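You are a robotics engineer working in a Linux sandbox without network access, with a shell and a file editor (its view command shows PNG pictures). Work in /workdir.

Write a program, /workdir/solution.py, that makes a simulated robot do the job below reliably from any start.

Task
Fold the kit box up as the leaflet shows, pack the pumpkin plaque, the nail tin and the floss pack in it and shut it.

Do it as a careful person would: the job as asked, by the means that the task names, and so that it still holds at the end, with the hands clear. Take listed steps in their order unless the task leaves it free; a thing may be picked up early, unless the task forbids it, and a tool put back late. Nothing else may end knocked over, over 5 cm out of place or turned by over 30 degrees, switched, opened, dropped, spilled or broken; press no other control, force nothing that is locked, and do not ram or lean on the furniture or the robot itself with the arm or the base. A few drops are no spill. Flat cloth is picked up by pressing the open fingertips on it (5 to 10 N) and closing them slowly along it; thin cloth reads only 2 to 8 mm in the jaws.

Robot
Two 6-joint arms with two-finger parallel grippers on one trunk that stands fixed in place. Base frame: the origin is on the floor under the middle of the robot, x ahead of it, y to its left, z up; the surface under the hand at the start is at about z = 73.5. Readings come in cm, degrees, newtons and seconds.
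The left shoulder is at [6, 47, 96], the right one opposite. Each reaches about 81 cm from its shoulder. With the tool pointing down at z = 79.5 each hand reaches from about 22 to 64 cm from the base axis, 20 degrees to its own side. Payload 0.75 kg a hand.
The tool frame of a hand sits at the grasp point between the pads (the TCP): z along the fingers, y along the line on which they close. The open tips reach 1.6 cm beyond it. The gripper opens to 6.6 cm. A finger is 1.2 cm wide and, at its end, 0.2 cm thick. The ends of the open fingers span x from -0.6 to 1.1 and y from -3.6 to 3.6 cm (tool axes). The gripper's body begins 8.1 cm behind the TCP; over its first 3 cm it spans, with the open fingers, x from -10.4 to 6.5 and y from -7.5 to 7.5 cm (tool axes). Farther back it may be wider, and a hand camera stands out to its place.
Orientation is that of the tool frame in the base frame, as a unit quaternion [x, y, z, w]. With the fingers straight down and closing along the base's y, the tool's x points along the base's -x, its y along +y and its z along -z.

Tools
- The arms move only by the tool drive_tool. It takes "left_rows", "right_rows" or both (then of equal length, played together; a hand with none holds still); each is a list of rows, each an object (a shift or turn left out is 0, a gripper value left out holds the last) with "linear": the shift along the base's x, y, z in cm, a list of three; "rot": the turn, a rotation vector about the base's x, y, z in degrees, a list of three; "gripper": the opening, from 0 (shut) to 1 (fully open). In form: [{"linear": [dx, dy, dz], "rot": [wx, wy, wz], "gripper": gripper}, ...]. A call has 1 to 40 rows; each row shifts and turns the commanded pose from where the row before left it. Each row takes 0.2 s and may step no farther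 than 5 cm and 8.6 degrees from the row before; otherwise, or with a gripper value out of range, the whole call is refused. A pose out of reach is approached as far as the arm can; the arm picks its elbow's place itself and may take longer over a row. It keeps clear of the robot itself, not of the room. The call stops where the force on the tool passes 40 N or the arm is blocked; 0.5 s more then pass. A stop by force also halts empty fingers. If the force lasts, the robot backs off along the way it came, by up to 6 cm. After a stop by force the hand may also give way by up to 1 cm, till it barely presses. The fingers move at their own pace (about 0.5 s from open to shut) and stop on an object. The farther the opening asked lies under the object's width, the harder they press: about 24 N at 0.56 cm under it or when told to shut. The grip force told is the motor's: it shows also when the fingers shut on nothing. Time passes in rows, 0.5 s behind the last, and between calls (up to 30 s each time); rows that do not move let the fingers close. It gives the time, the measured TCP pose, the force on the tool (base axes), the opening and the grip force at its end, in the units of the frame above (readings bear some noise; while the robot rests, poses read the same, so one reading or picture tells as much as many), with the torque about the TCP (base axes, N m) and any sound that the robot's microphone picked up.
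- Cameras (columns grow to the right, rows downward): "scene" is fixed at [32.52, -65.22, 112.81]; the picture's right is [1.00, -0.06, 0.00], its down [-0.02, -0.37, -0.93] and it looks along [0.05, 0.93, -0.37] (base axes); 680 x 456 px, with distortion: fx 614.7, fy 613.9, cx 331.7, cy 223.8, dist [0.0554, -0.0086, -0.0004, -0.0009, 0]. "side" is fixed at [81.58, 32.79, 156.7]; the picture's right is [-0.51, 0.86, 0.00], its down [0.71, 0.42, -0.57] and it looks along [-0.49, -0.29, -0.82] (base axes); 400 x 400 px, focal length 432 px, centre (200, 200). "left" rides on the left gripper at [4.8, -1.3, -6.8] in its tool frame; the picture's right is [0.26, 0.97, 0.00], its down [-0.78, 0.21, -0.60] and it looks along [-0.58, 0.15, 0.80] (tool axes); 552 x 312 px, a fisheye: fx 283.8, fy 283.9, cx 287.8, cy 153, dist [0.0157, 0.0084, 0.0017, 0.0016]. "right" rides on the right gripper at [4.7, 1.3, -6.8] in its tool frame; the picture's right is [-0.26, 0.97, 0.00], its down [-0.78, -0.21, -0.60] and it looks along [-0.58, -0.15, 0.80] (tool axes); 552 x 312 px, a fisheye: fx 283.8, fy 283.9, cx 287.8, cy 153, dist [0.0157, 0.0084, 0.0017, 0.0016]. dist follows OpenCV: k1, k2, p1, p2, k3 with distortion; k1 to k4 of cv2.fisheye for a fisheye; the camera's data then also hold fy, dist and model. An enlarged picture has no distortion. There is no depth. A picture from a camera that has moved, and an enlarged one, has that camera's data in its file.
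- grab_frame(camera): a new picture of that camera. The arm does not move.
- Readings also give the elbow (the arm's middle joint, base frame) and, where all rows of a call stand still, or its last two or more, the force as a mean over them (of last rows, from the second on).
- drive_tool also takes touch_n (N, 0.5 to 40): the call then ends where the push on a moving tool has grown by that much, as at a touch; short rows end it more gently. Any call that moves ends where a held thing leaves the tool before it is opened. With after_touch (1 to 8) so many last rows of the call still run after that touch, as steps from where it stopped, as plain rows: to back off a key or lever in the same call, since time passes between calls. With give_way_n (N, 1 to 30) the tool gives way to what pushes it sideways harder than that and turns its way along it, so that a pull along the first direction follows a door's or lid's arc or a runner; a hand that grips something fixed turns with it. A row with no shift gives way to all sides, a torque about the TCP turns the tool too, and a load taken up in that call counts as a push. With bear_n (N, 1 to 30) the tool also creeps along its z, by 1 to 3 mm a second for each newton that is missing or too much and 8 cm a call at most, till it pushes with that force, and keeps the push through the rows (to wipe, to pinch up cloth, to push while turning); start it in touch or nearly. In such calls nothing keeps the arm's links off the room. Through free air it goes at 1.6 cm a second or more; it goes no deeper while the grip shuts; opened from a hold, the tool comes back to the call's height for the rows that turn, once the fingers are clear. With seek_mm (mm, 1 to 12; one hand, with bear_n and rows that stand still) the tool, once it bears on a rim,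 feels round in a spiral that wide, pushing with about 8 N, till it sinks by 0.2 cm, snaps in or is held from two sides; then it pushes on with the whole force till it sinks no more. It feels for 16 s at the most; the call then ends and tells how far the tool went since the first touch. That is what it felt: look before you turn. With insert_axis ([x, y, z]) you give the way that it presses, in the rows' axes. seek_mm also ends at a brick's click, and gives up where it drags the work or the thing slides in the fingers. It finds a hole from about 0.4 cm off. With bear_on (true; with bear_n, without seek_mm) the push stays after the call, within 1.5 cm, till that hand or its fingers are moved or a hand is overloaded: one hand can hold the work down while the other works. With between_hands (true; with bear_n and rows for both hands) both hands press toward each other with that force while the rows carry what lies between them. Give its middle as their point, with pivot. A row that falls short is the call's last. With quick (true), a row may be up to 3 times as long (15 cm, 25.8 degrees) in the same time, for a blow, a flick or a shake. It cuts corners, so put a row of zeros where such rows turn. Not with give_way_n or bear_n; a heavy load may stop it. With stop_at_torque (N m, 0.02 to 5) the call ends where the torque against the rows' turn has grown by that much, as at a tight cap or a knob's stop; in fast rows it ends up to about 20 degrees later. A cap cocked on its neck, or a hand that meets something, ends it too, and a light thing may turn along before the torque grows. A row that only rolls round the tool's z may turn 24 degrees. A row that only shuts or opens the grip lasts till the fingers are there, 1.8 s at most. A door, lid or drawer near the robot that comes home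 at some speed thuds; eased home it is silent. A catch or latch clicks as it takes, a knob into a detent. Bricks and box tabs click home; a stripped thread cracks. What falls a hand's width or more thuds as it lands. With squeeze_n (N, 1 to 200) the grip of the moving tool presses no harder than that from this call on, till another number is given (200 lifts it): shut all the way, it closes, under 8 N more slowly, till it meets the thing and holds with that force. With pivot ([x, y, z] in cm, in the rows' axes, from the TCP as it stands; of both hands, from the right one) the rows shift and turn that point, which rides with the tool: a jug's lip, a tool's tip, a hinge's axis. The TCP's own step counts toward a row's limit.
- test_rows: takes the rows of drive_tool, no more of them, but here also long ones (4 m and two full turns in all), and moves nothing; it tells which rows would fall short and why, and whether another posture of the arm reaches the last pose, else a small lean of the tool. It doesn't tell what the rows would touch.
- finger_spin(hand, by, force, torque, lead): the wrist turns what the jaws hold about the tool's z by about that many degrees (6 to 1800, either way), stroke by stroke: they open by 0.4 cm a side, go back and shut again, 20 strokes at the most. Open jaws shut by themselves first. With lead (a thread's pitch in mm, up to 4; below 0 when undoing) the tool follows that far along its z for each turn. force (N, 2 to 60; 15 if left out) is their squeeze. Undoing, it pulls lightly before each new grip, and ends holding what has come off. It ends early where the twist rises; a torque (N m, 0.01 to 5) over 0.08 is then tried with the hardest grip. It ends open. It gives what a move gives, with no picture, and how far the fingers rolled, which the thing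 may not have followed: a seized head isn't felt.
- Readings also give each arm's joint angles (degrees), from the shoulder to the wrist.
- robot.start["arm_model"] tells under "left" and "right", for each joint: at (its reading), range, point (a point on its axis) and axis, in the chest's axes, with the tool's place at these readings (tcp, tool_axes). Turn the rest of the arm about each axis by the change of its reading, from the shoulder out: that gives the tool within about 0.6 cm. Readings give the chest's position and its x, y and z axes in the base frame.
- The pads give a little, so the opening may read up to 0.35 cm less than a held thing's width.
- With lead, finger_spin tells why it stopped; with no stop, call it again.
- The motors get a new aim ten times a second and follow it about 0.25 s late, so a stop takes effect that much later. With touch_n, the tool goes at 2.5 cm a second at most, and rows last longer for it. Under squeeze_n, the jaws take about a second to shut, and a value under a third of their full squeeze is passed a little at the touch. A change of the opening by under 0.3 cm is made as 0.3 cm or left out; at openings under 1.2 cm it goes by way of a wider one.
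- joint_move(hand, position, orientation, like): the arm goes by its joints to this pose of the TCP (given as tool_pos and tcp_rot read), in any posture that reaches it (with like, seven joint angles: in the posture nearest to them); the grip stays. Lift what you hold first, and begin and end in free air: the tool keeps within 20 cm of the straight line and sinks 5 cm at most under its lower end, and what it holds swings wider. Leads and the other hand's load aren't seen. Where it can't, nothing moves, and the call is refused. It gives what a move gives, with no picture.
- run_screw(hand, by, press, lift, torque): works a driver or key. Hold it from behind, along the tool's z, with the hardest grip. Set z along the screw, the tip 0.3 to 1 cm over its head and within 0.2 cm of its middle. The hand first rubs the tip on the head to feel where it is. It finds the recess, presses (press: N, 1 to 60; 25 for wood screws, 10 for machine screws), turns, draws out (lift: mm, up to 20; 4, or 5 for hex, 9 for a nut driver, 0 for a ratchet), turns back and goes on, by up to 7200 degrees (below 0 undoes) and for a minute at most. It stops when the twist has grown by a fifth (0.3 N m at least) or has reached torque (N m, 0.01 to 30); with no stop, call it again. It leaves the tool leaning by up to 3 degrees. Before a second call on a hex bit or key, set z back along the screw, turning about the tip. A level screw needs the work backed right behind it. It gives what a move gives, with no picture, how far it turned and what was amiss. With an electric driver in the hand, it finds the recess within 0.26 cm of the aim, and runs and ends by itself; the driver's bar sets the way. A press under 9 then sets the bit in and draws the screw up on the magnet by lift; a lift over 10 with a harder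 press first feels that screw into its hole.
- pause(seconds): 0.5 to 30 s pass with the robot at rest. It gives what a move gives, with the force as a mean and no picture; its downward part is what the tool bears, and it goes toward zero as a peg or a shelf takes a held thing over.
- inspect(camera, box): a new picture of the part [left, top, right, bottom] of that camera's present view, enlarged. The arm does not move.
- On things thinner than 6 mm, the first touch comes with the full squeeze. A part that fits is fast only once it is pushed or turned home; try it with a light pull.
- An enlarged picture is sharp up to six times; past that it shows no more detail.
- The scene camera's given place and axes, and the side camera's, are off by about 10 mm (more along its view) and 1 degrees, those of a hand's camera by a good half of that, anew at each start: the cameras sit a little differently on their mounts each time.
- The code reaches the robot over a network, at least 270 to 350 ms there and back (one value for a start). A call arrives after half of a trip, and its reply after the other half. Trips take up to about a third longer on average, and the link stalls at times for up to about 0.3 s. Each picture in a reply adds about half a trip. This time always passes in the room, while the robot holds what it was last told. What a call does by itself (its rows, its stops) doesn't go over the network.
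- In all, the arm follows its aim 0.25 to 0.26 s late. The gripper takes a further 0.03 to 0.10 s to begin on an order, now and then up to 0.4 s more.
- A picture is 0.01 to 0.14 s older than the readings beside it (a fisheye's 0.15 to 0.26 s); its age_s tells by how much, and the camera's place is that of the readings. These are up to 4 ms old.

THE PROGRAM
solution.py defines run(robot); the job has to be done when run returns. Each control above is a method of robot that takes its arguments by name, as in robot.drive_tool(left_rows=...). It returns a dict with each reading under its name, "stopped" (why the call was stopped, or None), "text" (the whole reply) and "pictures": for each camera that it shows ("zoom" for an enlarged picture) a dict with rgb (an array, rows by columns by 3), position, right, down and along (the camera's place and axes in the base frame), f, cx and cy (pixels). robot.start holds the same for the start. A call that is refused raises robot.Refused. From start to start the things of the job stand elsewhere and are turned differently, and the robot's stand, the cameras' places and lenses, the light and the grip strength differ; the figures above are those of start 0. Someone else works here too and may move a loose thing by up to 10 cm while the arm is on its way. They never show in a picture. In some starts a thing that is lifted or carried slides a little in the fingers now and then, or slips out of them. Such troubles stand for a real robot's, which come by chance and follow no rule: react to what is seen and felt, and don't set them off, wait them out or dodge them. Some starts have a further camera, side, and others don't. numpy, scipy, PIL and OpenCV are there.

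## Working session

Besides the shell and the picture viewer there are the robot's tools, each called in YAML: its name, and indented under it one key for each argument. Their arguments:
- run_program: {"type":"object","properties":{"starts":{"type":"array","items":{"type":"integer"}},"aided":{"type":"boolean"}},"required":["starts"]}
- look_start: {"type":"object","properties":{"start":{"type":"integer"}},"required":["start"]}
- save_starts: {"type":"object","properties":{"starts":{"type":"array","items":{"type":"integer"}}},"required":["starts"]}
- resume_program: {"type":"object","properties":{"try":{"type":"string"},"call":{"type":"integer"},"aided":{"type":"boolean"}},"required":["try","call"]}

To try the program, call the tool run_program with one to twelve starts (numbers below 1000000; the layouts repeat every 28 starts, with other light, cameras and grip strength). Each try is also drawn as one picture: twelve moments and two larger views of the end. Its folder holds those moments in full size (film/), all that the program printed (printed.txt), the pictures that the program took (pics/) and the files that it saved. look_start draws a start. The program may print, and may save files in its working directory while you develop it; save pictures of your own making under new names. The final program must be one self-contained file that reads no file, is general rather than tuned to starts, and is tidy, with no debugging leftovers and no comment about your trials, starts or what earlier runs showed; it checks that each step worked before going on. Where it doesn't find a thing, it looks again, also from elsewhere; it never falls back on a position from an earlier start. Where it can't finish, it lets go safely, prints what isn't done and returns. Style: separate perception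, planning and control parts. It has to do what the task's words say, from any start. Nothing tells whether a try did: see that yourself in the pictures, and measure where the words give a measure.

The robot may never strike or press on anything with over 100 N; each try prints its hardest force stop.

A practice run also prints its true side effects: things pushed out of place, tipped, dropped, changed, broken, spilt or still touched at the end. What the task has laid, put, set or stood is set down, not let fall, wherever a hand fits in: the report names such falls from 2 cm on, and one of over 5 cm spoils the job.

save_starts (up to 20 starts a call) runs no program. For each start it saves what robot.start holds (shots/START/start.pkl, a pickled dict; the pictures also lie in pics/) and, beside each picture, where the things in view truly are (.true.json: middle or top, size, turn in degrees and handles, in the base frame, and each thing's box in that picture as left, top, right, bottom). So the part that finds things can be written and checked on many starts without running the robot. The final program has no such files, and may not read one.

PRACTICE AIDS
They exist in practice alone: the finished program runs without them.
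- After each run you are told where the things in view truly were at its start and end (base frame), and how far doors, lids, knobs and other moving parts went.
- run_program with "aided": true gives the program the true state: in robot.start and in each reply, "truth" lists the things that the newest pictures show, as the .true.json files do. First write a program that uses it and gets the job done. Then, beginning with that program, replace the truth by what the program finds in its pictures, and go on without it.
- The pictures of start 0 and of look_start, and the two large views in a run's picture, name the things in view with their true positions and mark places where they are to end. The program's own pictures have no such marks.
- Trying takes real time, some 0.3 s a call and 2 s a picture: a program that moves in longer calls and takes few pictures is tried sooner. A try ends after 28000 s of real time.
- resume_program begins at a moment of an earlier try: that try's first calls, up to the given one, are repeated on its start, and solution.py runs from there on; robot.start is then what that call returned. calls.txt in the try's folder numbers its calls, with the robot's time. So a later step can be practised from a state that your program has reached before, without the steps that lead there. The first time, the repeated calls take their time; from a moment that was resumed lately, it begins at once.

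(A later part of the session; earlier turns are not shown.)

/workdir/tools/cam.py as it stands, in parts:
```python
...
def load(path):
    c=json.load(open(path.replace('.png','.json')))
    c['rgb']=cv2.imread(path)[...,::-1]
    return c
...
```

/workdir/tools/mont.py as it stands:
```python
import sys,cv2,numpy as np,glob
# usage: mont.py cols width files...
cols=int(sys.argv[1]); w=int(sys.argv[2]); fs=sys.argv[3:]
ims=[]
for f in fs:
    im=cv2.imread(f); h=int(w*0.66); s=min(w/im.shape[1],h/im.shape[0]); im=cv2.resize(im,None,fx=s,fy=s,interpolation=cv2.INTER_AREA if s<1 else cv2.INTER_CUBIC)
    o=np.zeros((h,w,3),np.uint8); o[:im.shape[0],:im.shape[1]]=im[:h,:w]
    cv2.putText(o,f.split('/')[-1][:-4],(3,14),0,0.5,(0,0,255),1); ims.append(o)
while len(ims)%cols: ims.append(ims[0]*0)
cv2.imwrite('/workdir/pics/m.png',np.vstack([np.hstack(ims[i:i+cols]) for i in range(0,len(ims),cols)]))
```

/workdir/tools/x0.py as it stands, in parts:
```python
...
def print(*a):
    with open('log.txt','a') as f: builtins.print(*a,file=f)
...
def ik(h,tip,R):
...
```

run_program:
  starts: [12,16,21]
  aided: true

```text
start 12: the program ran to its end; ended at 171 s after 108 calls; force stops 0; side effects: none; picture: runs/011_start12/film.png
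truly, at the start (base frame, cm): kit box middle [38.3, 6.6, 73.6], turned -11.0 degrees; pumpkin plaque middle [44.6, -20.3, 74.3], turned 149.0 degrees; kit box inside top [38.3, 6.8, 73.8], turned -11.0 degrees; nail tin middle [22.8, -22.2, 74.3], turned -21.0 degrees; floss pack middle [27.7, -15.5, 74.3], turned -7.0 degrees; string pin middle [38.8, -28.6, 75.9], turned -90.0 degrees; string pin middle [34.8, -28.6, 75.9], turned -90.0 degrees; string pin middle [42.8, -28.6, 75.9], turned -90.0 degrees; string pin middle [30.8, -28.6, 75.9], turned -90.0 degrees; string pin middle [38.8, -33.4, 75.9], turned -90.0 degrees; string pin middle [34.8, -33.4, 75.9], turned -90.0 degrees; string pin middle [42.8, -33.4, 75.9], turned -90.0 degrees; string pin middle [30.8, -33.4, 75.9], turned -90.0 degrees; string pin middle [26.8, -28.6, 75.9], turned -90.0 degrees; pin holder middle [34.8, -31.0, 74.5], turned -90.0 degrees; string pin middle [26.8, -33.4, 75.9], turned -90.0 degrees
truly, at the end (base frame, cm): kit box middle [38.3, 6.6, 73.6], turned -11.0 degrees; pumpkin plaque middle [44.6, -20.3, 74.3], turned 149.0 degrees; kit box inside top [38.3, 6.8, 73.8], turned -11.0 degrees; nail tin middle [22.8, -22.2, 74.3], turned -21.0 degrees; floss pack middle [27.7, -15.5, 74.3], turned -7.0 degrees; kit box inner wall middle [35.2, -9.4, 73.6], turned to -0.0 degrees (shut 90.0, open 0.0); kit box wall top middle [35.8, -6.5, 73.6], turned to -0.0 degrees (shut 90.0, open 0.0); kit box front wall middle [36.4, -3.6, 73.6], turned to -0.0 degrees (shut 90.0, open 0.0); kit box right front ear middle [46.5, -5.4, 73.6], turned to -0.0 degrees (shut 90.0, open 0.0); kit box left front ear middle [26.3, -1.5, 73.6], turned to -0.0 degrees (shut 90.0, open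 0.0); string pin middle [38.8, -28.6, 75.9], turned -90.0 degrees; string pin middle [34.8, -28.6, 75.9], turned -90.0 degrees; string pin middle [42.8, -28.6, 75.9], turned -90.0 degrees; string pin middle [30.8, -28.6, 75.9], turned -90.0 degrees; string pin middle [26.8, -28.6, 75.9], turned -90.0 degrees; kit box right side middle [48.4, 4.6, 73.6], turned to -0.0 degrees (shut 90.0, open 0.0)
truly, parts that move: kit box left side turns from 90 (shut) to 0 (open) degrees: -0 at the start, -0 to -0 on the way, -0 at the end; kit box left back ear turns from 90 (shut) to 0 (open) degrees: 0 at the start, 0 to 0 on the way, 0 at the end; kit box back wall turns from 90 (shut) to 0 (open) degrees: -0 at the start, -0 to -0 on the way, -0 at the end; kit box left front ear turns from 90 (shut) to 0 (open) degrees: -0 at the start, -0 to -0 on the way, -0 at the end; kit box front wall turns from 90 (shut) to 0 (open) degrees: -0 at the start, -0 to -0 on the way, -0 at the end; kit box right side turns from 90 (shut) to 0 (open) degrees: -0 at the start, -0 to -0 on the way, -0 at the end; kit box wall top turns from 90 (shut) to 0 (open) degrees: -0 at the start, -0 to -0 on the way, -0 at the end; kit box right back ear turns from 90 (shut) to 0 (open) degrees: 0 at the start, 0 to 0 on the way, 0 at the end

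start 16: the program ran to its end; ended at 170 s after 108 calls; force stops 0; side effects: none; picture: runs/011_start16/film.png
truly, at the start (base frame, cm): kit box middle [35.7, 11.0, 73.6], turned 5.0 degrees; pumpkin plaque middle [47.9, -13.1, 74.3], turned -20.0 degrees; kit box inside top [35.7, 11.2, 73.8], turned 5.0 degrees; nail tin middle [25.0, -16.9, 74.3], turned -88.0 degrees; floss pack middle [33.8, -16.2, 74.3], turned 161.0 degrees; kit box left side middle [25.4, 10.2, 73.6], turned to -0.0 degrees (shut 90.0, open 0.0); kit box front wall middle [36.5, 0.7, 73.6], turned to -0.0 degrees (shut 90.0, open 0.0); kit box back wall middle [34.8, 21.3, 73.6], turned to -0.0 degrees (shut 90.0, open 0.0); string pin middle [30.8, -23.6, 75.9], turned -90.0 degrees; kit box right side middle [46.0, 11.9, 73.6], turned to -0.0 degrees (shut 90.0, open 0.0); string pin middle [26.8, -23.6, 75.9], turned -90.0 degrees; kit box left front ear middle [26.3, -0.1, 73.6], turned to -0.0 degrees (shut 90.0, open 0.0); string pin middle [34.8, -23.6, 75.9], turned -90.0 degrees; kit box wall top middle [36.8, -2.2, 73.6], turned to -0.0 degrees (shut 90.0, open 0.0); kit box left back ear middle [24.6, 20.4, 73.6], turned to 0.0 degrees (shut 90.0, open 0.0); string pin middle [38.8, -23.6, 75.9], turned -90.0 degrees
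truly, at the end (base frame, cm): kit box middle [35.7, 11.0, 73.6], turned 5.0 degrees; pumpkin plaque middle [47.9, -13.1, 74.3], turned -20.0 degrees; kit box inside top [35.7, 11.2, 73.8], turned 5.0 degrees; nail tin middle [25.0, -16.9, 74.3], turned -88.0 degrees; floss pack middle [33.8, -16.2, 74.3], turned 161.0 degrees; kit box left front ear middle [26.3, -0.1, 73.6], turned to -0.0 degrees (shut 90.0, open 0.0); kit box wall top middle [36.8, -2.2, 73.6], turned to -0.0 degrees (shut 90.0, open 0.0); kit box front wall middle [36.5, 0.7, 73.6], turned to -0.0 degrees (shut 90.0, open 0.0); kit box inner wall middle [37.0, -5.2, 73.6], turned to -0.0 degrees (shut 90.0, open 0.0); kit box left side middle [25.4, 10.2, 73.6], turned to -0.0 degrees (shut 90.0, open 0.0); kit box right front ear middle [46.8, 1.7, 73.6], turned to -0.0 degrees (shut 90.0, open 0.0); string pin middle [30.8, -23.6, 75.9], turned -90.0 degrees; string pin middle [34.8, -23.6, 75.9], turned -90.0 degrees; string pin middle [26.8, -23.6, 75.9], turned -90.0 degrees; kit box lid flap middle [33.2, 40.4, 73.6], turned to 0.0 degrees (shut 90.0, open 0.0); kit box right side middle [46.0, 11.9, 73.6], turned to -0.0 degrees (shut 90.0, open 0.0)
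truly, parts that move: kit box left side turns from 90 (shut) to 0 (open) degrees: -0 at the start, -0 to -0 on the way, -0 at the end; kit box front wall turns from 90 (shut) to 0 (open) degrees: -0 at the start, -0 to -0 on the way, -0 at the end; kit box back wall turns from 90 (shut) to 0 (open) degrees: -0 at the start, -0 to -0 on the way, -0 at the end; kit box right side turns from 90 (shut) to 0 (open) degrees: -0 at the start, -0 to -0 on the way, -0 at the end; kit box left front ear turns from 90 (shut) to 0 (open) degrees: -0 at the start, -0 to -0 on the way, -0 at the end; kit box wall top turns from 90 (shut) to 0 (open) degrees: -0 at the start, -0 to -0 on the way, -0 at the end; kit box left back ear turns from 90 (shut) to 0 (open) degrees: 0 at the start, 0 to 0 on the way, 0 at the end; kit box right back ear turns from 90 (shut) to 0 (open) degrees: 0 at the start, 0 to 0 on the way, 0 at the end

start 21: the program ran to its end; ended at 157 s after 108 calls; force stops 0; side effects: none; picture: runs/011_start21/film.png
truly, at the start (base frame, cm): kit box middle [35.6, 8.0, 73.6], turned -15.0 degrees; pumpkin plaque middle [47.5, -21.7, 74.3], turned -90.0 degrees; kit box inside top [35.6, 8.2, 73.8], turned -15.0 degrees; nail tin middle [25.5, -20.1, 74.3], turned -145.0 degrees; floss pack middle [46.2, -13.5, 74.3], turned 152.0 degrees; string pin middle [34.8, -28.6, 75.9], turned -90.0 degrees; string pin middle [38.8, -28.6, 75.9], turned -90.0 degrees; string pin middle [30.8, -28.6, 75.9], turned -90.0 degrees; string pin middle [42.8, -28.6, 75.9], turned -90.0 degrees; string pin middle [26.8, -28.6, 75.9], turned -90.0 degrees; string pin middle [34.8, -33.4, 75.9], turned -90.0 degrees; kit box left side middle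 [25.6, 10.7, 73.6], turned to -0.0 degrees (shut 90.0, open 0.0); string pin middle [38.8, -33.4, 75.9], turned -90.0 degrees; string pin middle [30.8, -33.4, 75.9], turned -90.0 degrees; string pin middle [42.8, -33.4, 75.9], turned -90.0 degrees; kit box left front ear middle [23.0, 0.8, 73.6], turned to -0.0 degrees (shut 90.0, open 0.0)
truly, at the end (base frame, cm): kit box middle [35.6, 8.0, 73.6], turned -15.0 degrees; pumpkin plaque middle [47.5, -21.7, 74.3], turned -90.0 degrees; kit box inside top [35.6, 8.2, 73.8], turned -15.0 degrees; nail tin middle [25.5, -20.1, 74.3], turned -145.0 degrees; floss pack middle [46.2, -13.5, 74.3], turned 152.0 degrees; kit box right front ear middle [42.9, -4.5, 73.6], turned to -0.0 degrees (shut 90.0, open 0.0); kit box inner wall middle [31.4, -7.7, 73.6], turned to -0.0 degrees (shut 90.0, open 0.0); kit box wall top middle [32.1, -4.8, 73.6], turned to -0.0 degrees (shut 90.0, open 0.0); kit box front wall middle [32.9, -1.9, 73.6], turned to -0.0 degrees (shut 90.0, open 0.0); kit box right side middle [45.5, 5.4, 73.6], turned to -0.0 degrees (shut 90.0, open 0.0); kit box left front ear middle [23.0, 0.8, 73.6], turned to -0.0 degrees (shut 90.0, open 0.0); string pin middle [38.8, -28.6, 75.9], turned -90.0 degrees; string pin middle [34.8, -28.6, 75.9], turned -90.0 degrees; string pin middle [42.8, -28.6, 75.9], turned -90.0 degrees; string pin middle [30.8, -28.6, 75.9], turned -90.0 degrees; string pin middle [26.8, -28.6, 75.9], turned -90.0 degrees
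truly, parts that move: kit box left side turns from 90 (shut) to 0 (open) degrees: -0 at the start, -0 to -0 on the way, -0 at the end; kit box left front ear turns from 90 (shut) to 0 (open) degrees: -0 at the start, -0 to -0 on the way, -0 at the end; kit box back wall turns from 90 (shut) to 0 (open) degrees: -0 at the start, -0 to -0 on the way, -0 at the end; kit box right back ear turns from 90 (shut) to 0 (open) degrees: 0 at the start, 0 to 0 on the way, 0 at the end; kit box right side turns from 90 (shut) to 0 (open) degrees: -0 at the start, -0 to -0 on the way, -0 at the end; kit box right lid wing turns from 90 (shut) to 0 (open) degrees: 0 at the start, 0 to 0 on the way, 0 at the end; kit box lid turns from 90 (shut) to 0 (open) degrees: 0 at the start, 0 to 0 on the way, 0 at the end; kit box left back ear turns from 90 (shut) to 0 (open) degrees: 0 at the start, 0 to 0 on the way, 0 at the end
```

```bash
cd /workdir; cat > tools/an1.py <<'E'
exec(open('tools/x0.py').read()); print=builtins.print
for s in (12,16,21):
    t,D=pickle.load(open(f'runs/011_start{s}/d.pkl','rb'))
    print(s,'start',D[0][2]['left_tool_pos'],'jm',D[1][2]['left_tool_pos'],D[1][2]['left_tcp_rot'])
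    for h in('left','right'):
        S=[d for d in D if d[0]==h+'s']; Q=[];M=[];H=[];W=[]
        for a,b in zip(S[::2],S[1::2]):
            qc=ik(h,*a[1][h]); e=[]
            for d in(a,b):
                R=Rot.from_quat(d[2][h+'_tcp_rot']).as_matrix()
                e.append(ik(h,np.array(d[2][h+'_tool_pos'])+1.6*R[:,2],R)-qc)
            Q.append(qc); M.append((e[0]+e[1])/2); H.append((e[1]-e[0])/2*a[2]['sg'])
            tip,R=a[1][h]; W.append(np.hypot(tip[0]-6,abs(tip[1]-(47 if h=='left' else -47))))
        M=np.array(M);H=np.array(H);W=np.array(W)
        print(h,'mean',M.mean(0),'sd',M.std(0)); print('    half',H.mean(0),'sd',H.std(0))
        if s==12:
            for i in np.argsort(W)[::3]: print('      r',round(W[i]),M[i],H[i])
E
python3 tools/an1.py
```

```text
12 start [27.75, 7.9, 106.41] jm [27.68, 7.99, 106.63] [0.002, 1.0, 0.009, -0.005]
left mean [ 0.04  1.11  0.41 -0.06  0.08  0.14] sd [0.08 0.13 0.12 0.25 0.11 0.2 ]
    half [0.03 0.74 0.44 0.1  0.26 0.14] sd [0.06 0.09 0.15 0.12 0.14 0.16]
      r 42 [ 0.07  1.05  0.47  0.18 -0.    0.02] [0.13 0.72 0.42 0.09 0.09 0.16]
      r 44 [ 0.02  1.05  0.31 -0.09 -0.02  0.03] [0.05 0.6  0.54 0.13 0.28 0.07]
      r 48 [-0.15  1.03  0.33  0.4   0.18 -0.2 ] [ 0.16  0.67  0.5   0.27  0.13 -0.02]
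      r 54 [ 0.01  1.21  0.35 -0.    0.28  0.01] [0.01 0.79 0.35 0.14 0.27 0.02]
right mean [-0.01  1.21  0.33 -0.05  0.14 -0.15] sd [0.04 0.13 0.15 0.11 0.15 0.16]
    half [0.01 0.85 0.31 0.15 0.26 0.05] sd [0.08 0.1  0.14 0.12 0.13 0.12]
      r 46 [-0.06  1.02  0.41 -0.01  0.07 -0.17] [-0.18  0.88  0.55  0.19  0.44  0.24]
      r 49 [ 0.05  1.14  0.25 -0.24  0.13 -0.05] [-0.05  0.91  0.13  0.28  0.48 -0.09]
      r 55 [ 0.03  1.24  0.35 -0.12 -0.05  0.04] [0.05 0.77 0.36 0.09 0.11 0.19]
      r 56 [ 0.05  1.37  0.51 -0.12  0.04 -0.04] [0.04 0.96 0.12 0.17 0.4  0.1 ]
16 start [33.66, 10.29, 101.43] jm [33.6, 10.39, 101.44] [0.002, 1.0, 0.01, -0.007]
left mean [-0.    1.05  0.53 -0.04 -0.02  0.12] sd [0.04 0.15 0.13 0.12 0.13 0.15]
    half [0.03 0.81 0.41 0.17 0.23 0.13] sd [0.06 0.08 0.14 0.07 0.14 0.09]
right mean [-0.01  1.41  0.13 -0.06  0.34  0.02] sd [0.06 0.17 0.27 0.14 0.22 0.13]
    half [-0.    0.96  0.35  0.08  0.13  0.09] sd [0.08 0.12 0.29 0.08 0.25 0.15]
21 start [27.91, 7.13, 104.58] jm [27.86, 7.23, 104.77] [0.002, 1.0, 0.009, -0.006]
left mean [-0.13  1.03  0.55  0.13 -0.1  -0.16] sd [0.13 0.23 0.29 0.16 0.15 0.26]
    half [0.03 0.75 0.37 0.17 0.17 0.05] sd [0.11 0.14 0.2  0.18 0.18 0.26]
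right mean [ 0.04  1.35  0.23 -0.09  0.15 -0.06] sd [0.13 0.34 0.65 0.09 0.3  0.14]
    half [-0.04  0.86  0.33  0.16  0.18  0.23] sd [0.1  0.16 0.23 0.1  0.16 0.12]
```

```bash
cd /workdir
cat > tools/x1.py <<'E'
import numpy as np, pickle, cv2, builtins
from scipy.spatial.transform import Rotation as Rot
np.set_printoptions(precision=2,suppress=True,linewidth=200)
def print(*a):
    with open('log.txt','a') as f: builtins.print(*a,file=f)
DOWN=np.diag([-1.,1,-1]); UP=np.array([0,0,1.])
def rz(a):
    c,s=np.cos(np.radians(a)),np.sin(np.radians(a)); return np.array([[c,-s,0],[s,c,0],[0,0,1]])
def ry(a):
    c,s=np.cos(np.radians(a)),np.sin(np.radians(a)); return np.array([[c,0,s],[0,1,0],[-s,0,c]])
def ori(yaw=0,tilt=0,az=0): return rz(az)@ry(-tilt)@rz(yaw-az)@DOWN
def ik(h,tip,R):
    s=1 if h=='right' else -1
    w=np.asarray(tip,float)-R[:,2]*21.6-[6,-47*s,96]
    az=np.degrees(np.arctan2(w[1],w[0])); r=np.hypot(w[0],w[1]); d=np.linalg.norm(w)
    if d>60.55: return None
    a=np.degrees(np.arccos((30.59**2+d*d-900)/(2*30.59*d))); b=np.degrees(np.arccos((900+d*d-30.59**2)/(60*d)))
    e=np.degrees(np.arctan2(r,w[2])); q2=e-a-11.23; fore=e+b
    M=(rz(az)@ry(fore)).T@R
    q6=np.degrees(np.arccos(M[2,2])); q5=np.degrees(np.arctan2(M[1,2],M[0,2])); q7=np.degrees(np.arctan2(M[2,1],-M[2,0]))
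    return np.array([s*az,q2,fore-q2,s*q5,q6,s*q7])
def fk(h,q):
    s=1 if h=='right' else -1
    A=rz(s*q[0]); R=A@ry(q[1]+q[2])@rz(s*q[3])@ry(q[4])@rz(s*q[5])
    return np.array([6,-47*s,96])+A@(ry(q[1]+11.23)@UP*30.59+ry(q[1]+q[2])@UP*30)+R[:,2]*21.6,R
HALF=np.array([0.02,0.75,0.38,0.1,0.2,0.1])
def sag(q):
    r=30.59*np.sin(np.radians(q[1]+11.23))+30*np.sin(np.radians(q[1]+q[2]))
    return np.array([0,0.0245*r,0.42*np.sin(np.radians(q[1]+q[2])),0,0.08,0])
class Bot:
    def __init__(s,robot):
        s.r=robot; s.last=robot.start; s.cmd={}; s.des={}; s.q={}; s.sg={}; s.bias={}
        for h in('left','right'):
            tip,R=s.pose(h); p=tip-R[:,2]*1.6+[0,0,1.5]
            s.last=robot.joint_move(hand=h,position=p.tolist(),orientation=Rot.from_matrix(R).as_quat().tolist())
            s.cmd[h]=(p,R); s.des[h]=s.pose(h); s.q[h]=ik(h,*s.des[h]); s.sg[h]=np.zeros(6); s.bias[h]=np.zeros(6)
    def pose(s,h):
        R=Rot.from_quat(s.last[h+'_tcp_rot']).as_matrix(); return np.array(s.last[h+'_tool_pos'],float)+1.6*R[:,2],R
    def tip(s,h): return s.pose(h)[0]
    def force(s,h): return np.array(s.last.get(h+'_mean force',s.last[h+'_ft_force']))
    def rows(s,h,way,step,turn):
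        out=[]
        for w in way:
            t0,R0=s.des[h]; tip,R1=np.array(w[0],float),w[1]; g=w[2] if len(w)>2 else None
            rv=Rot.from_matrix(R1@R0.T).as_rotvec()
            n=max(1,int(np.ceil(max(np.linalg.norm(tip-t0)/step,np.degrees(np.linalg.norm(rv))/turn)-1e-6)))
            for i in range(1,n+1):
                s.des[h]=(t0+(tip-t0)*i/n,Rot.from_rotvec(rv*i/n).as_matrix()@R0)
                q=ik(h,*s.des[h]); assert q is not None,('reach',h,s.des[h][0])
                s.sg[h]=np.clip(s.sg[h]+(q-s.q[h])/0.06,-1,1); s.q[h]=q
                tn,Rn=fk(h,q-sag(q)+HALF*s.sg[h]-s.bias[h]); pn=tn-1.6*Rn[:,2]; p,R=s.cmd[h]
                row={'linear':(pn-p).tolist(),'rot':np.degrees(Rot.from_matrix(Rn@R.T).as_rotvec()).tolist()}
                if g is not None: row['gripper']=float(g)
                out.append(row); s.cmd[h]=(pn,Rn)
        return out
    def go(s,left=None,right=None,step=2.5,turn=6,hold=0,**kw):
        rr={h:s.rows(h,w,step,turn) for h,w in(('left',left),('right',right)) if w}
        n=max(len(v) for v in rr.values())+hold
        for v in rr.values(): v+=[{'linear':[0,0,0]}]*(n-len(v))
        for i in range(0,n,40):
            s.last=s.r.drive_tool(**{h+'_rows':v[i:i+40] for h,v in rr.items()},**kw)
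            for k in s.last:
                if 'out of reach' in k: print('!!',k[:20],s.last[k][:150])
            if s.last['stopped']:
                print('STOP',s.last['stopped'][:90])
                for h in rr:
                    t,R=s.des[h]=s.pose(h); s.cmd[h]=(t-1.6*R[:,2],R); s.q[h]=ik(h,t,R)
                break
        return s.last
    def learn(s,h): s.bias[h]+=ik(h,*s.pose(h))-s.q[h]
    def press(s,h,f,dz=0.15,nmax=25):
        f0=s.force(h)[2]
        for i in range(nmax):
            t,R=s.des[h]; s.go(**{h:[(t-[0,0,dz],R)]},hold=1)
            if s.force(h)[2]-f0>f: break
    def show(s,h,tag=''):
        p,R=s.pose(h)
        print(tag,h[0],'des',s.des[h][0],'err',p-s.des[h][0],'drot',np.degrees(Rot.from_matrix(R@s.des[h][1].T).as_rotvec()).round(1),'F',s.force(h).round(1),s.parts())
    def truth(s,name):
        for t in s.last.get('truth',[]):
            if t['name']==name: return t
    def parts(s):
        o=''
        for t in s.last.get('truth',[]):
            if t['name']=='kit box': o=f"box {t['centre'][0]},{t['centre'][1]},{t['centre'][2]} {t['yaw']:.0f} t{t['tilt']}"+o
            elif abs(t.get('now',0))>0.5: o+=' '+''.join(w[0] for w in t['name'][8:].split())+f"={t['now']:.0f}"
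        return o
E
cat > tools/e.py <<'E'
def run(robot):
    b=Bot(robot)
    t=b.truth('kit box'); yaw=t['yaw']; c=np.r_[t['centre'][:2],73.5]
    B=lambda x,y,z:c+rz(yaw)@np.array([x,y,z])
    Rr=ori(yaw+90,30,60)
    b.go(left=[(B(-8,10,18),ori(yaw+90),1)],right=[(B(2,-5,15),Rr,0)])
    b.go(right=[(B(2,-5,1.5),Rr,0)],hold=2); b.show('right'); b.learn('right')
    for z in np.arange(1,-1.6,-0.5): b.go(right=[(B(2,-5,z),Rr)],hold=2); b.show('right')
    Rl=ori(yaw+90,12,yaw)
    off=Rl[:,1]*3.3   # tool y points to -x of the box: outer finger = +y
    W=lambda x,z,y=3:(B(x,y,z)-off,Rl)
    b.go(left=[W(-14,8),W(-14,1)],hold=2); b.show('left'); b.learn('left')
    for z in(0.5,0.2,0,-0.15): b.go(left=[W(-14,z)],hold=2); b.show('left')
    for x in(-13.5,-13,-12.5,-12,-11.5): b.go(left=[W(x,-0.1)],hold=2); b.show('left')
    robot.grab_frame(camera='left')
    for x,z in((-11.5,0.1),(-11.5,0.3),(-11.5,0.6),(-11.5,1.0),(-11.4,1.5)):
        b.go(left=[W(x,z)],hold=2); b.show('left')
    robot.grab_frame(camera='left')
    A=lambda a,r=4.0:W(-7.65-r*np.cos(np.radians(a)),r*np.sin(np.radians(a)))
    prev=20
    for a in(45,70,90,110,130,150):
        b.go(left=[A(x) for x in np.arange(prev,a+1,5)],hold=2); b.show('left',a)
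        robot.grab_frame(camera='left')
        prev=max(10,a-70)
        b.go(left=[A(x) for x in np.arange(a,prev-1,-10)],hold=2); b.show('left','back')
        b.last=robot.pause(seconds=5); print(b.parts())
E
cat tools/x1.py tools/e.py > solution.py
```

```text
(no output)
```

run_program:
  starts: [0]
  aided: true

```text
start 0: the program ran to its end; ended at 121 s after 51 calls; force stops 0; side effects: kit is still touched; picture: runs/012_start0/film.png
truly, at the start (base frame, cm): kit box middle [43.6, 11.3, 73.6], turned -8.0 degrees; pumpkin plaque middle [51.8, -13.0, 74.3], turned 15.0 degrees; kit box inside top [43.7, 11.5, 73.8], turned -8.0 degrees; nail tin middle [25.9, -10.8, 74.3], turned -17.0 degrees; floss pack middle [38.0, -11.8, 74.3], turned -117.0 degrees; string pin middle [38.8, -18.6, 75.9], turned -90.0 degrees; string pin middle [34.8, -18.6, 75.9], turned -90.0 degrees; string pin middle [42.8, -18.6, 75.9], turned -90.0 degrees; string pin middle [38.8, -23.4, 75.9], turned -90.0 degrees; string pin middle [30.8, -18.6, 75.9], turned -90.0 degrees; string pin middle [34.8, -23.4, 75.9], turned -90.0 degrees; string pin middle [42.8, -23.4, 75.9], turned -90.0 degrees; string pin middle [30.8, -23.4, 75.9], turned -90.0 degrees; string pin middle [26.8, -18.6, 75.9], turned -90.0 degrees; pin holder middle [34.8, -21.0, 74.5], turned -90.0 degrees; string pin middle [26.8, -23.4, 75.9], turned -90.0 degrees
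truly, at the end (base frame, cm): kit box middle [44.6, 11.8, 73.6], turned -10.0 degrees; pumpkin plaque middle [51.8, -13.0, 74.3], turned 15.0 degrees; kit box inside top [44.6, 11.9, 73.8], turned -10.0 degrees; nail tin middle [25.9, -10.8, 74.3], turned -17.0 degrees; floss pack middle [38.0, -11.8, 74.3], turned -117.0 degrees; kit box front wall middle [42.8, 1.6, 73.7], turned to 0.0 degrees (shut 90.0, open 0.0); kit box left side middle [34.4, 13.5, 73.7], turned to 0.8 degrees (shut 90.0, open 0.0); kit box wall top middle [42.3, -1.4, 73.7], turned to -0.0 degrees (shut 90.0, open 0.0); kit box right front ear middle [52.9, -0.1, 73.7], turned to -0.0 degrees (shut 90.0, open 0.0); kit box right side middle [54.7, 10.0, 73.7], turned to 0.0 degrees (shut 90.0, open 0.0); kit box inner wall middle [41.8, -4.3, 73.7], turned to -0.0 degrees (shut 90.0, open 0.0); kit box left back ear middle [36.2, 23.6, 73.7], turned to 0.0 degrees (shut 90.0, open 0.0); kit box back wall middle [46.3, 21.9, 73.6], turned to -0.0 degrees (shut 90.0, open 0.0); kit box left front ear middle [32.7, 3.4, 73.7], turned to 0.0 degrees (shut 90.0, open 0.0); kit box right back ear middle [56.5, 20.1, 73.7], turned to 0.0 degrees (shut 90.0, open 0.0); kit box left lid wing middle [39.0, 33.5, 73.7], turned to 0.0 degrees (shut 90.0, open 0.0)
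truly, parts that move: kit box front wall turns from 90 (shut) to 0 (open) degrees: -0 at the start, -0 to -0 on the way, 0 at the end; kit box wall top turns from 90 (shut) to 0 (open) degrees: -0 at the start, -0 to -0 on the way, -0 at the end; kit box left back ear turns from 90 (shut) to 0 (open) degrees: 0 at the start, 0 to 0 on the way, 0 at the end; kit box right front ear turns from 90 (shut) to 0 (open) degrees: -0 at the start, -0 to -0 on the way, -0 at the end; kit box inner wall turns from 90 (shut) to 0 (open) degrees: -0 at the start, -0 to -0 on the way, -0 at the end; kit box right side turns from 90 (shut) to 0 (open) degrees: -0 at the start, -0 to -0 on the way, 0 at the end; kit box back wall turns from 90 (shut) to 0 (open) degrees: -0 at the start, -0 to -0 on the way, -0 at the end; kit box left front ear turns from 90 (shut) to 0 (open) degrees: -0 at the start, -0 to -0 on the way, 0 at the end
```

```bash
cd /workdir; d=$(ls -d runs/* | tail -1); cut -c1-170 $d/log.txt;  python3 tools/mont.py 4 450 $(ls $d/pics/*.png | tail -n +5 | head -8)
```

```text
 r des [44.88  6.07 75.  ] err [ 0.2  -0.11  0.23] drot [ 0.  -0.2 -0.1] F [-2.  -3.1  1.5] box 43.6,11.3,73.6 -8 t0
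 r des [44.88  6.07 74.5 ] err [-0.08  0.07 -0.02] drot [ 0.1 -0.1 -0.1] F [-2.7 -3.1  1.9] box 43.6,11.3,73.6 -8 t0
 r des [44.88  6.07 74.  ] err [-0.11 -0.03 -0.14] drot [-0.1 -0.1 -0.2] F [-2.7 -3.8  1.3] box 43.6,11.3,73.6 -8 t0
 r des [44.88  6.07 73.5 ] err [-0.11 -0.03 -0.09] drot [-0.1 -0.1 -0.3] F [-3.1 -4.   1.5] box 43.6,11.3,73.6 -8 t0
 r des [44.88  6.07 73.  ] err [-0.03  0.16  0.29] drot [ 0.4 -0.1  0.2] F [-3.3 -4.8  4.6] box 43.7,11.4,73.6 -8 t0
 r des [44.88  6.07 72.5 ] err [0.03 0.28 0.78] drot [ 0.7 -0.4  0.3] F [-3.8 -5.   7.2] box 43.8,11.5,73.6 -7 t0
 r des [44.88  6.07 72.  ] err [0.21 0.49 1.26] drot [ 1.1 -0.8  0.1] F [-4.5 -6.1 10.5] box 43.9,11.8,73.6 -7 t0
 l des [33.35 15.77 75.19] err [ 0.02  0.02 -0.05] drot [ 0.   0.1 -0.1] F [ 0.7 -0.6  1.2] box 43.9,11.8,73.6 -7 t0
 l des [33.35 15.77 74.69] err [ 0.03  0.03 -0.02] drot [ 0.  -0.  -0.1] F [ 0.5 -0.7  1.3] box 44.0,11.8,73.6 -7 t0
 l des [33.35 15.77 74.39] err [ 0.05  0.01 -0.02] drot [-0.1 -0.1  0.1] F [-0.  -0.5  1.1] box 44.0,11.8,73.6 -7 t0
 l des [33.35 15.77 74.19] err [0.05 0.01 0.07] drot [-0.1 -0.1  0.2] F [-0.4  0.6  4.2] box 44.0,11.8,73.6 -7 t0
 l des [33.35 15.77 74.04] err [0.06 0.   0.21] drot [ 0.  -0.2 -0.1] F [-2.2  3.2 10.2] box 44.0,11.8,73.6 -7 t0
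 l des [33.85 15.7  74.09] err [-0.45 -0.01  0.16] drot [ 0.6  0.3 -1. ] F [-7.6  7.  12.6] box 44.0,11.8,73.6 -7 t0
 l des [34.34 15.63 74.09] err [-0.92 -0.05  0.12] drot [ 1.1  0.7 -1.8] F [-12.8  10.5  18.6] box 44.0,11.8,73.6 -7 t0
 l des [34.84 15.56 74.09] err [-1.12 -0.27  0.15] drot [ 1.1  0.7 -2.2] F [-11.8   9.6  16.5] box 44.0,11.8,73.6 -7 t0
 l des [35.33 15.49 74.09] err [-1.28 -0.42  0.17] drot [ 0.9  0.5 -2. ] F [-12.2   8.6  16.7] box 44.0,11.8,73.6 -7 t0
 l des [35.83 15.42 74.09] err [-1.16 -0.59  0.18] drot [ 0.6  0.3 -1.5] F [-11.4   7.2  14.2] box 44.1,11.8,73.6 -8 t0
 l des [35.83 15.42 74.29] err [-0.64 -0.15 -0.01] drot [ 0.5  0.3 -0.4] F [-3.3  0.5 -0.2] box 44.5,11.7,73.6 -10 t0
 l des [35.83 15.42 74.49] err [-0.64 -0.15 -0.21] drot [ 0.5  0.3 -0.4] F [-2.7  1.  -2.2] box 44.5,11.7,73.6 -10 t0
 l des [35.83 15.42 74.79] err [-0.6  -0.13 -0.34] drot [ 0.6  0.2 -0.3] F [-2.4  0.7 -3.5] box 44.5,11.7,73.6 -10 t0 ls=2
 l des [35.83 15.42 75.19] err [-0.21 -0.01 -0.1 ] drot [ 0.2 -0.1  0.1] F [-0.4 -0.5 -2.5] box 44.6,11.7,73.6 -10 t0 ls=1
 l des [35.92 15.41 75.69] err [-0.18 -0.01 -0.1 ] drot [ 0.2 -0.1 -0.1] F [-0.6  0.3 -2.3] box 44.6,11.7,73.6 -10 t0 ls=1
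45 l des [36.84 15.28 77.01] err [-0.17 -0.03 -0.08] drot [-0.1 -0.1  0.1] F [-0.6  0.3 -2.5] box 44.6,11.7,73.6 -10 t0 ls=1
back l des [35.81 15.42 75.22] err [ 0.03  0.04 -0.05] drot [-0.2 -0.2  0.2] F [ 0.8 -1.   1.4] box 44.6,11.7,73.6 -10 t0 ls=1
box 44.6,11.7,73.6 -10 t0 ls=1
70 l des [38.28 15.08 77.94] err [-0.11 -0.   -0.06] drot [ 0.1  0.  -0.1] F [-2.5  2.6  1. ] box 44.6,11.7,73.6 -10 t0 ls=1
back l des [35.74 15.43 74.88] err [ 0.04  0.2  -0.06] drot [0.1 0.2 0.3] F [-0.1  0.1  1. ] box 44.6,11.7,73.6 -10 t0 ls=1
box 44.6,11.7,73.6 -10 t0 ls=1
90 l des [39.64 14.89 78.19] err [-0.22 -0.03 -0.06] drot [0.1 0.2 0.3] F [-2.4  2.4  0.6] box 44.6,11.7,73.6 -10 t0 ls=1
back l des [35.92 15.41 75.55] err [-0.    0.11 -0.02] drot [-0.1 -0.1  0.2] F [ 0.5 -0.6  1.4] box 44.6,11.7,73.6 -10 t0 ls=1
box 44.6,11.7,73.6 -10 t0 ls=1
110 l des [40.99 14.7  77.94] err [-0.18 -0.12 -0.04] drot [0.2 0.1 0.1] F [-2.2  2.7  0.5] box 44.6,11.7,73.6 -10 t0 ls=1
back l des [36.6  15.31 76.76] err [ 0.05  0.13 -0.08] drot [-0.  -0.2  0.3] F [ 0.2 -0.2  1. ] box 44.6,11.7,73.6 -10 t0 ls=1
box 44.6,11.7,73.6 -10 t0 ls=1
130 l des [42.18 14.53 77.25] err [-0.07 -0.18 -0.05] drot [0.1 0.  0.1] F [-2.8  2.8  0.5] box 44.6,11.8,73.6 -10 t0 ls=1
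back l des [37.66 15.16 77.65] err [0.06 0.04 0.  ] drot [0.1 0.  0.2] F [ 2.8 -2.8 -1.6] box 44.6,11.8,73.6 -10 t0 ls=1
box 44.6,11.8,73.6 -10 t0 ls=1
150 l des [43.07 14.4  76.19] err [-0.1  -0.11 -0.02] drot [0.1 0.2 0.1] F [-2.7  2.4  1.2] box 44.6,11.8,73.6 -10 t0 ls=1
back l des [38.95 14.98 78.13] err [ 0.02 -0.04 -0.05] drot [-0.2 -0.   0.4] F [ 2.4 -3.  -1.4] box 44.6,11.8,73.6 -10 t0 ls=1
box 44.6,11.8,73.6 -10 t0 ls=1
```

```bash
cd /workdir; python3 - <<'E'
s=open('tools/e.py').read()
s=s.replace("Rr=ori(yaw+90,30,60)","Rr=ori(yaw+90,30,yaw+90)")
s=s.replace("Rr,0)","Rr,1)").replace("B(2,-5,","B(2,-6,")
s=s.replace("for z in np.arange(1,-1.6,-0.5): b.go(right=[(B(2,-6,z),Rr)],hold=2); b.show('right')","for z in (0,-1,-2): b.go(right=[(B(2,-6,z)-[0.1*-z,0.3*-z,0],Rr)],hold=2); b.show('right')")
s=s.replace("for z in(0.5,0.2,0,-0.15)","for z in(0.2,)")
s=s.replace("for x in(-13.5,-13,-12.5,-12,-11.5): b.go(left=[W(x,-0.1)]","for x in(-13,-12.5,-12,-11.5,-11): b.go(left=[W(x,0.17)]")
s=s.replace("((-11.5,0.1),(-11.5,0.3),(-11.5,0.6),(-11.5,1.0),(-11.4,1.5))","((-10.9,0.3),(-10.8,0.45),(-10.7,0.6),(-10.7,1.0),(-11.0,1.5))")
s=s.replace("lambda x,z,y=3","lambda x,z,y=2")
s=s.replace("    robot.grab_frame(camera='left')\n    A=","    robot.grab_frame(camera='left')\n    if 'ls' not in b.parts(): return\n    A=")
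open('tools/e.py','w').write(s)
E
cat tools/x1.py tools/e.py > solution.py
```

```text
(no output)
```

run_program:
  starts: [0]
  aided: true

```text
start 0: the program ran to its end; ended at 113 s after 45 calls; force stops 0; side effects: kit is still touched; picture: runs/013_start0/film.png
truly, at the start (base frame, cm): kit box middle [43.6, 11.3, 73.6], turned -8.0 degrees; pumpkin plaque middle [51.8, -13.0, 74.3], turned 15.0 degrees; kit box inside top [43.7, 11.5, 73.8], turned -8.0 degrees; nail tin middle [25.9, -10.8, 74.3], turned -17.0 degrees; floss pack middle [38.0, -11.8, 74.3], turned -117.0 degrees; string pin middle [38.8, -18.6, 75.9], turned -90.0 degrees; string pin middle [34.8, -18.6, 75.9], turned -90.0 degrees; string pin middle [42.8, -18.6, 75.9], turned -90.0 degrees; string pin middle [38.8, -23.4, 75.9], turned -90.0 degrees; string pin middle [30.8, -18.6, 75.9], turned -90.0 degrees; string pin middle [34.8, -23.4, 75.9], turned -90.0 degrees; string pin middle [42.8, -23.4, 75.9], turned -90.0 degrees; string pin middle [30.8, -23.4, 75.9], turned -90.0 degrees; string pin middle [26.8, -18.6, 75.9], turned -90.0 degrees; pin holder middle [34.8, -21.0, 74.5], turned -90.0 degrees; string pin middle [26.8, -23.4, 75.9], turned -90.0 degrees
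truly, at the end (base frame, cm): kit box middle [44.8, 11.2, 73.6], turned -10.0 degrees; pumpkin plaque middle [51.8, -13.0, 74.3], turned 15.0 degrees; kit box inside top [44.8, 11.4, 73.8], turned -10.0 degrees; nail tin middle [25.9, -10.8, 74.3], turned -17.0 degrees; floss pack middle [38.0, -11.8, 74.3], turned -117.0 degrees; kit box front wall middle [43.0, 1.0, 73.7], turned to 0.0 degrees (shut 90.0, open 0.0); kit box left side middle [34.7, 13.0, 73.7], turned to 0.8 degrees (shut 90.0, open 0.0); kit box wall top middle [42.5, -1.9, 73.7], turned to -0.0 degrees (shut 90.0, open 0.0); kit box right front ear middle [53.1, -0.7, 73.7], turned to 0.0 degrees (shut 90.0, open 0.0); kit box inner wall middle [41.9, -4.8, 73.7], turned to -0.0 degrees (shut 90.0, open 0.0); kit box right side middle [55.0, 9.4, 73.7], turned to 0.0 degrees (shut 90.0, open 0.0); kit box left back ear middle [36.5, 23.1, 73.7], turned to 0.0 degrees (shut 90.0, open 0.0); kit box back wall middle [46.6, 21.4, 73.6], turned to -0.0 degrees (shut 90.0, open 0.0); kit box left front ear middle [32.9, 2.9, 73.7], turned to 0.0 degrees (shut 90.0, open 0.0); kit box right back ear middle [56.8, 19.5, 73.7], turned to 0.0 degrees (shut 90.0, open 0.0); kit box left lid wing middle [39.4, 33.0, 73.7], turned to 0.0 degrees (shut 90.0, open 0.0)
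truly, parts that move: kit box front wall turns from 90 (shut) to 0 (open) degrees: -0 at the start, -0 to -0 on the way, 0 at the end; kit box wall top turns from 90 (shut) to 0 (open) degrees: -0 at the start, -0 to -0 on the way, -0 at the end; kit box left back ear turns from 90 (shut) to 0 (open) degrees: 0 at the start, 0 to 0 on the way, 0 at the end; kit box right front ear turns from 90 (shut) to 0 (open) degrees: -0 at the start, -0 to -0 on the way, 0 at the end; kit box inner wall turns from 90 (shut) to 0 (open) degrees: -0 at the start, -0 to -0 on the way, -0 at the end; kit box right side turns from 90 (shut) to 0 (open) degrees: -0 at the start, -0 to -0 on the way, 0 at the end; kit box back wall turns from 90 (shut) to 0 (open) degrees: -0 at the start, -0 to -0 on the way, -0 at the end; kit box left front ear turns from 90 (shut) to 0 (open) degrees: -0 at the start, -0 to -0 on the way, 0 at the end
```

```bash
cd /workdir; d=$(ls -d runs/* | tail -1); cut -c1-170 $d/log.txt;  python3 tools/mont.py 4 450 $(ls $d/pics/*.png | tail -n +5 | head -8)
```

```text
 r des [44.75  5.08 75.  ] err [ 0.06 -0.11  0.14] drot [-0.4 -0.1  0.1] F [-3.3 -3.9  1.5] box 43.6,11.3,73.6 -8 t0
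 r des [44.75  5.08 73.5 ] err [0.1  0.15 0.12] drot [ 0.6 -0.4 -0.2] F [-2.4 -3.1  1.6] box 43.6,11.3,73.6 -8 t0
 r des [44.65  4.78 72.5 ] err [0.19 0.39 0.81] drot [ 1.1  0.  -0.5] F [-0.  -1.1  6.8] box 43.7,11.3,73.6 -8 t0
 r des [44.55  4.48 71.5 ] err [0.38 0.88 1.8 ] drot [ 2.2 -0.2 -1.1] F [-1.3 -2.8 15.2] box 43.8,11.5,73.6 -8 t0
 l des [33.21 14.78 75.19] err [ 0.12 -0.02 -0.07] drot [-0.1  0.   0.2] F [ 0.2 -0.1  0.8] box 43.8,11.5,73.6 -8 t0
 l des [33.21 14.78 74.39] err [-0.01  0.03  0.02] drot [ 0.2 -0.2 -0.1] F [ 0.3 -0.6  1.4] box 43.8,11.5,73.6 -8 t0
 l des [34.2  14.64 74.36] err [-0.21  0.07 -0.06] drot [ 0.3  0.2 -0.2] F [-2.   2.5  1.4] box 43.8,11.5,73.6 -8 t0
 l des [34.7  14.57 74.36] err [-0.34 -0.05 -0.06] drot [ 0.2  0.1 -0.4] F [-2.3  2.6  0.8] box 43.8,11.5,73.6 -8 t0
 l des [35.19 14.5  74.36] err [-0.81 -0.06 -0.09] drot [ 0.6  0.5 -0.8] F [-5.4  4.2  2.4] box 43.8,11.6,73.6 -8 t0
 l des [35.69 14.43 74.36] err [-1.1  -0.19 -0.12] drot [ 0.8  0.6 -1.5] F [-7.9  6.   6.5] box 44.1,11.5,73.6 -8 t0
 l des [36.18 14.36 74.36] err [-1.48 -0.22 -0.16] drot [ 1.1  0.8 -2. ] F [-11.3   8.5   9.9] box 44.2,11.5,73.6 -8 t0
 l des [36.28 14.35 74.49] err [-1.02 -0.05 -0.14] drot [ 0.8  1.  -0.9] F [-6.4  4.   0.1] box 44.6,11.3,73.6 -10 t0 ls=1
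 l des [36.38 14.33 74.64] err [-1.01 -0.07 -0.21] drot [ 0.8  0.7 -1. ] F [-6.   3.8 -2. ] box 44.8,11.2,73.6 -10 t0 ls=2
 l des [36.48 14.32 74.79] err [-1.06 -0.05 -0.3 ] drot [ 1.   0.7 -1. ] F [-5.9  3.6 -2.8] box 44.8,11.2,73.7 -10 t0 ls=2
 l des [36.48 14.32 75.19] err [-1.04 -0.04 -0.52] drot [ 1.1  0.8 -0.9] F [-4.3  1.8 -4. ] box 44.8,11.2,73.7 -10 t0 ls=4
 l des [36.18 14.36 75.69] err [-0.22  0.22  0.04] drot [ 0.3  0.2 -0. ] F [ 1.8 -2.1 -2.1] box 44.8,11.2,73.6 -10 t0 ls=1
45 l des [36.7  14.29 77.01] err [-0.28 -0.02 -0.06] drot [-0.1  0.1 -0.2] F [-0.6 -0.  -2.7] box 44.8,11.2,73.6 -10 t0 ls=1
back l des [35.67 14.43 75.22] err [-0.02  0.05  0.01] drot [-0.3 -0.  -0.1] F [ 0.8 -0.7  1.4] box 44.8,11.2,73.6 -10 t0 ls=1
box 44.8,11.2,73.6 -10 t0 ls=1
70 l des [38.14 14.09 77.94] err [-0.26  0.02 -0.04] drot [ 0.3  0.2 -0.4] F [-2.3  2.5  0.6] box 44.8,11.2,73.6 -10 t0 ls=1
back l des [35.6  14.44 74.88] err [-0.06  0.05  0.12] drot [-0.1 -0.1  0.2] F [ 0.8 -1.   1.4] box 44.8,11.2,73.6 -10 t0 ls=1
box 44.8,11.2,73.6 -10 t0 ls=1
90 l des [39.5  13.9  78.19] err [-0.33 -0.03 -0.  ] drot [ 0.2  0.3 -0.2] F [-2.5  2.4  0.6] box 44.8,11.2,73.6 -10 t0 ls=1
back l des [35.78 14.42 75.55] err [-0.09  0.09 -0.04] drot [ 0.  -0.2  0.1] F [ 0.7 -0.5  1.1] box 44.8,11.2,73.6 -10 t0 ls=1
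box 44.8,11.2,73.6 -10 t0 ls=1
110 l des [40.85 13.71 77.94] err [-0.32 -0.06 -0.04] drot [ 0.3  0.2 -0.2] F [-2.5  2.7  0.8] box 44.8,11.2,73.6 -10 t0 ls=1
back l des [36.46 14.32 76.76] err [-0.04 -0.03 -0.02] drot [-0.1 -0.  -0.1] F [ 1.  -0.8  1.2] box 44.8,11.2,73.6 -10 t0 ls=1
box 44.8,11.2,73.6 -10 t0 ls=1
130 l des [42.05 13.54 77.25] err [-0.29 -0.05  0.  ] drot [ 0.3  0.2 -0.4] F [-2.7  2.6  0.3] box 44.8,11.2,73.6 -10 t0 ls=1
back l des [37.52 14.17 77.65] err [-0.1   0.06  0.01] drot [ 0.2  0.1 -0.1] F [ 2.8 -3.1 -1.5] box 44.8,11.2,73.6 -10 t0 ls=1
box 44.8,11.2,73.6 -10 t0 ls=1
150 l des [42.93 13.41 76.19] err [-0.36 -0.05 -0.01] drot [ 0.4  0.3 -0. ] F [-2.4  2.1  1.2] box 44.8,11.2,73.6 -10 t0 ls=1
back l des [38.81 13.99 78.13] err [-0.09  0.03 -0.01] drot [ 0.2 -0.   0.2] F [ 2.9 -3.2 -1.8] box 44.8,11.2,73.6 -10 t0 ls=1
box 44.8,11.2,73.6 -10 t0 ls=1
```

```bash
cd /workdir
cat > tools/e.py <<'E'
def run(robot):
    b=Bot(robot)
    t=b.truth('kit box'); yaw=t['yaw']; c=np.r_[t['centre'][:2],73.5]
    B=lambda x,y,z:c+rz(yaw)@np.array([x,y,z])
    def W(x,z,phi,w=6.6,y=0):   # inner tip at (x,z); hand leans to +x by phi
        R=ori(yaw-90,phi,yaw+180)
        return (B(x,y,z)-R[:,1]*w/2,R)
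    b.go(left=[W(-6.7,12,0)+(1,)],right=[([35,-30,100],ori())])
    b.go(left=[W(-6.7,1.2,-2.6)],hold=2); b.show('left'); b.learn('left')
    for z in(0.5,0.3,0.1,-0.1): b.go(left=[W(-6.7,z,-2.6)],hold=2); b.show('left')
    robot.grab_frame(camera='left')
    b.go(left=[W(-6.7,-0.1,-2.6)+(0,)],hold=6,squeeze_n=7); b.show('left'); print(b.last['left_grip_width'],b.last['left_grip_force'])
    robot.grab_frame(camera='left')
    for phi in(0,3,6,10,15,20,25,30,35,40):
        w=b.last['left_grip_width']
        b.go(left=[W(-6.7,-0.1,phi,w)],hold=1,turn=1.5); b.show('left',phi); print(b.last['left_grip_width'],b.last['left_grip_force'])
        if w<4: break
    robot.grab_frame(camera='left');robot.grab_frame(camera='scene')
    b.go(left=[W(-6.7,-0.1,phi,w)+(1,)],hold=3); b.show('left','open')
    b.go(left=[W(-6.7,8,phi,w)],hold=3); b.show('left','up')
    b.last=robot.pause(seconds=10); print(b.parts())
E
cat tools/x1.py tools/e.py > solution.py
```

```text
(no output)
```

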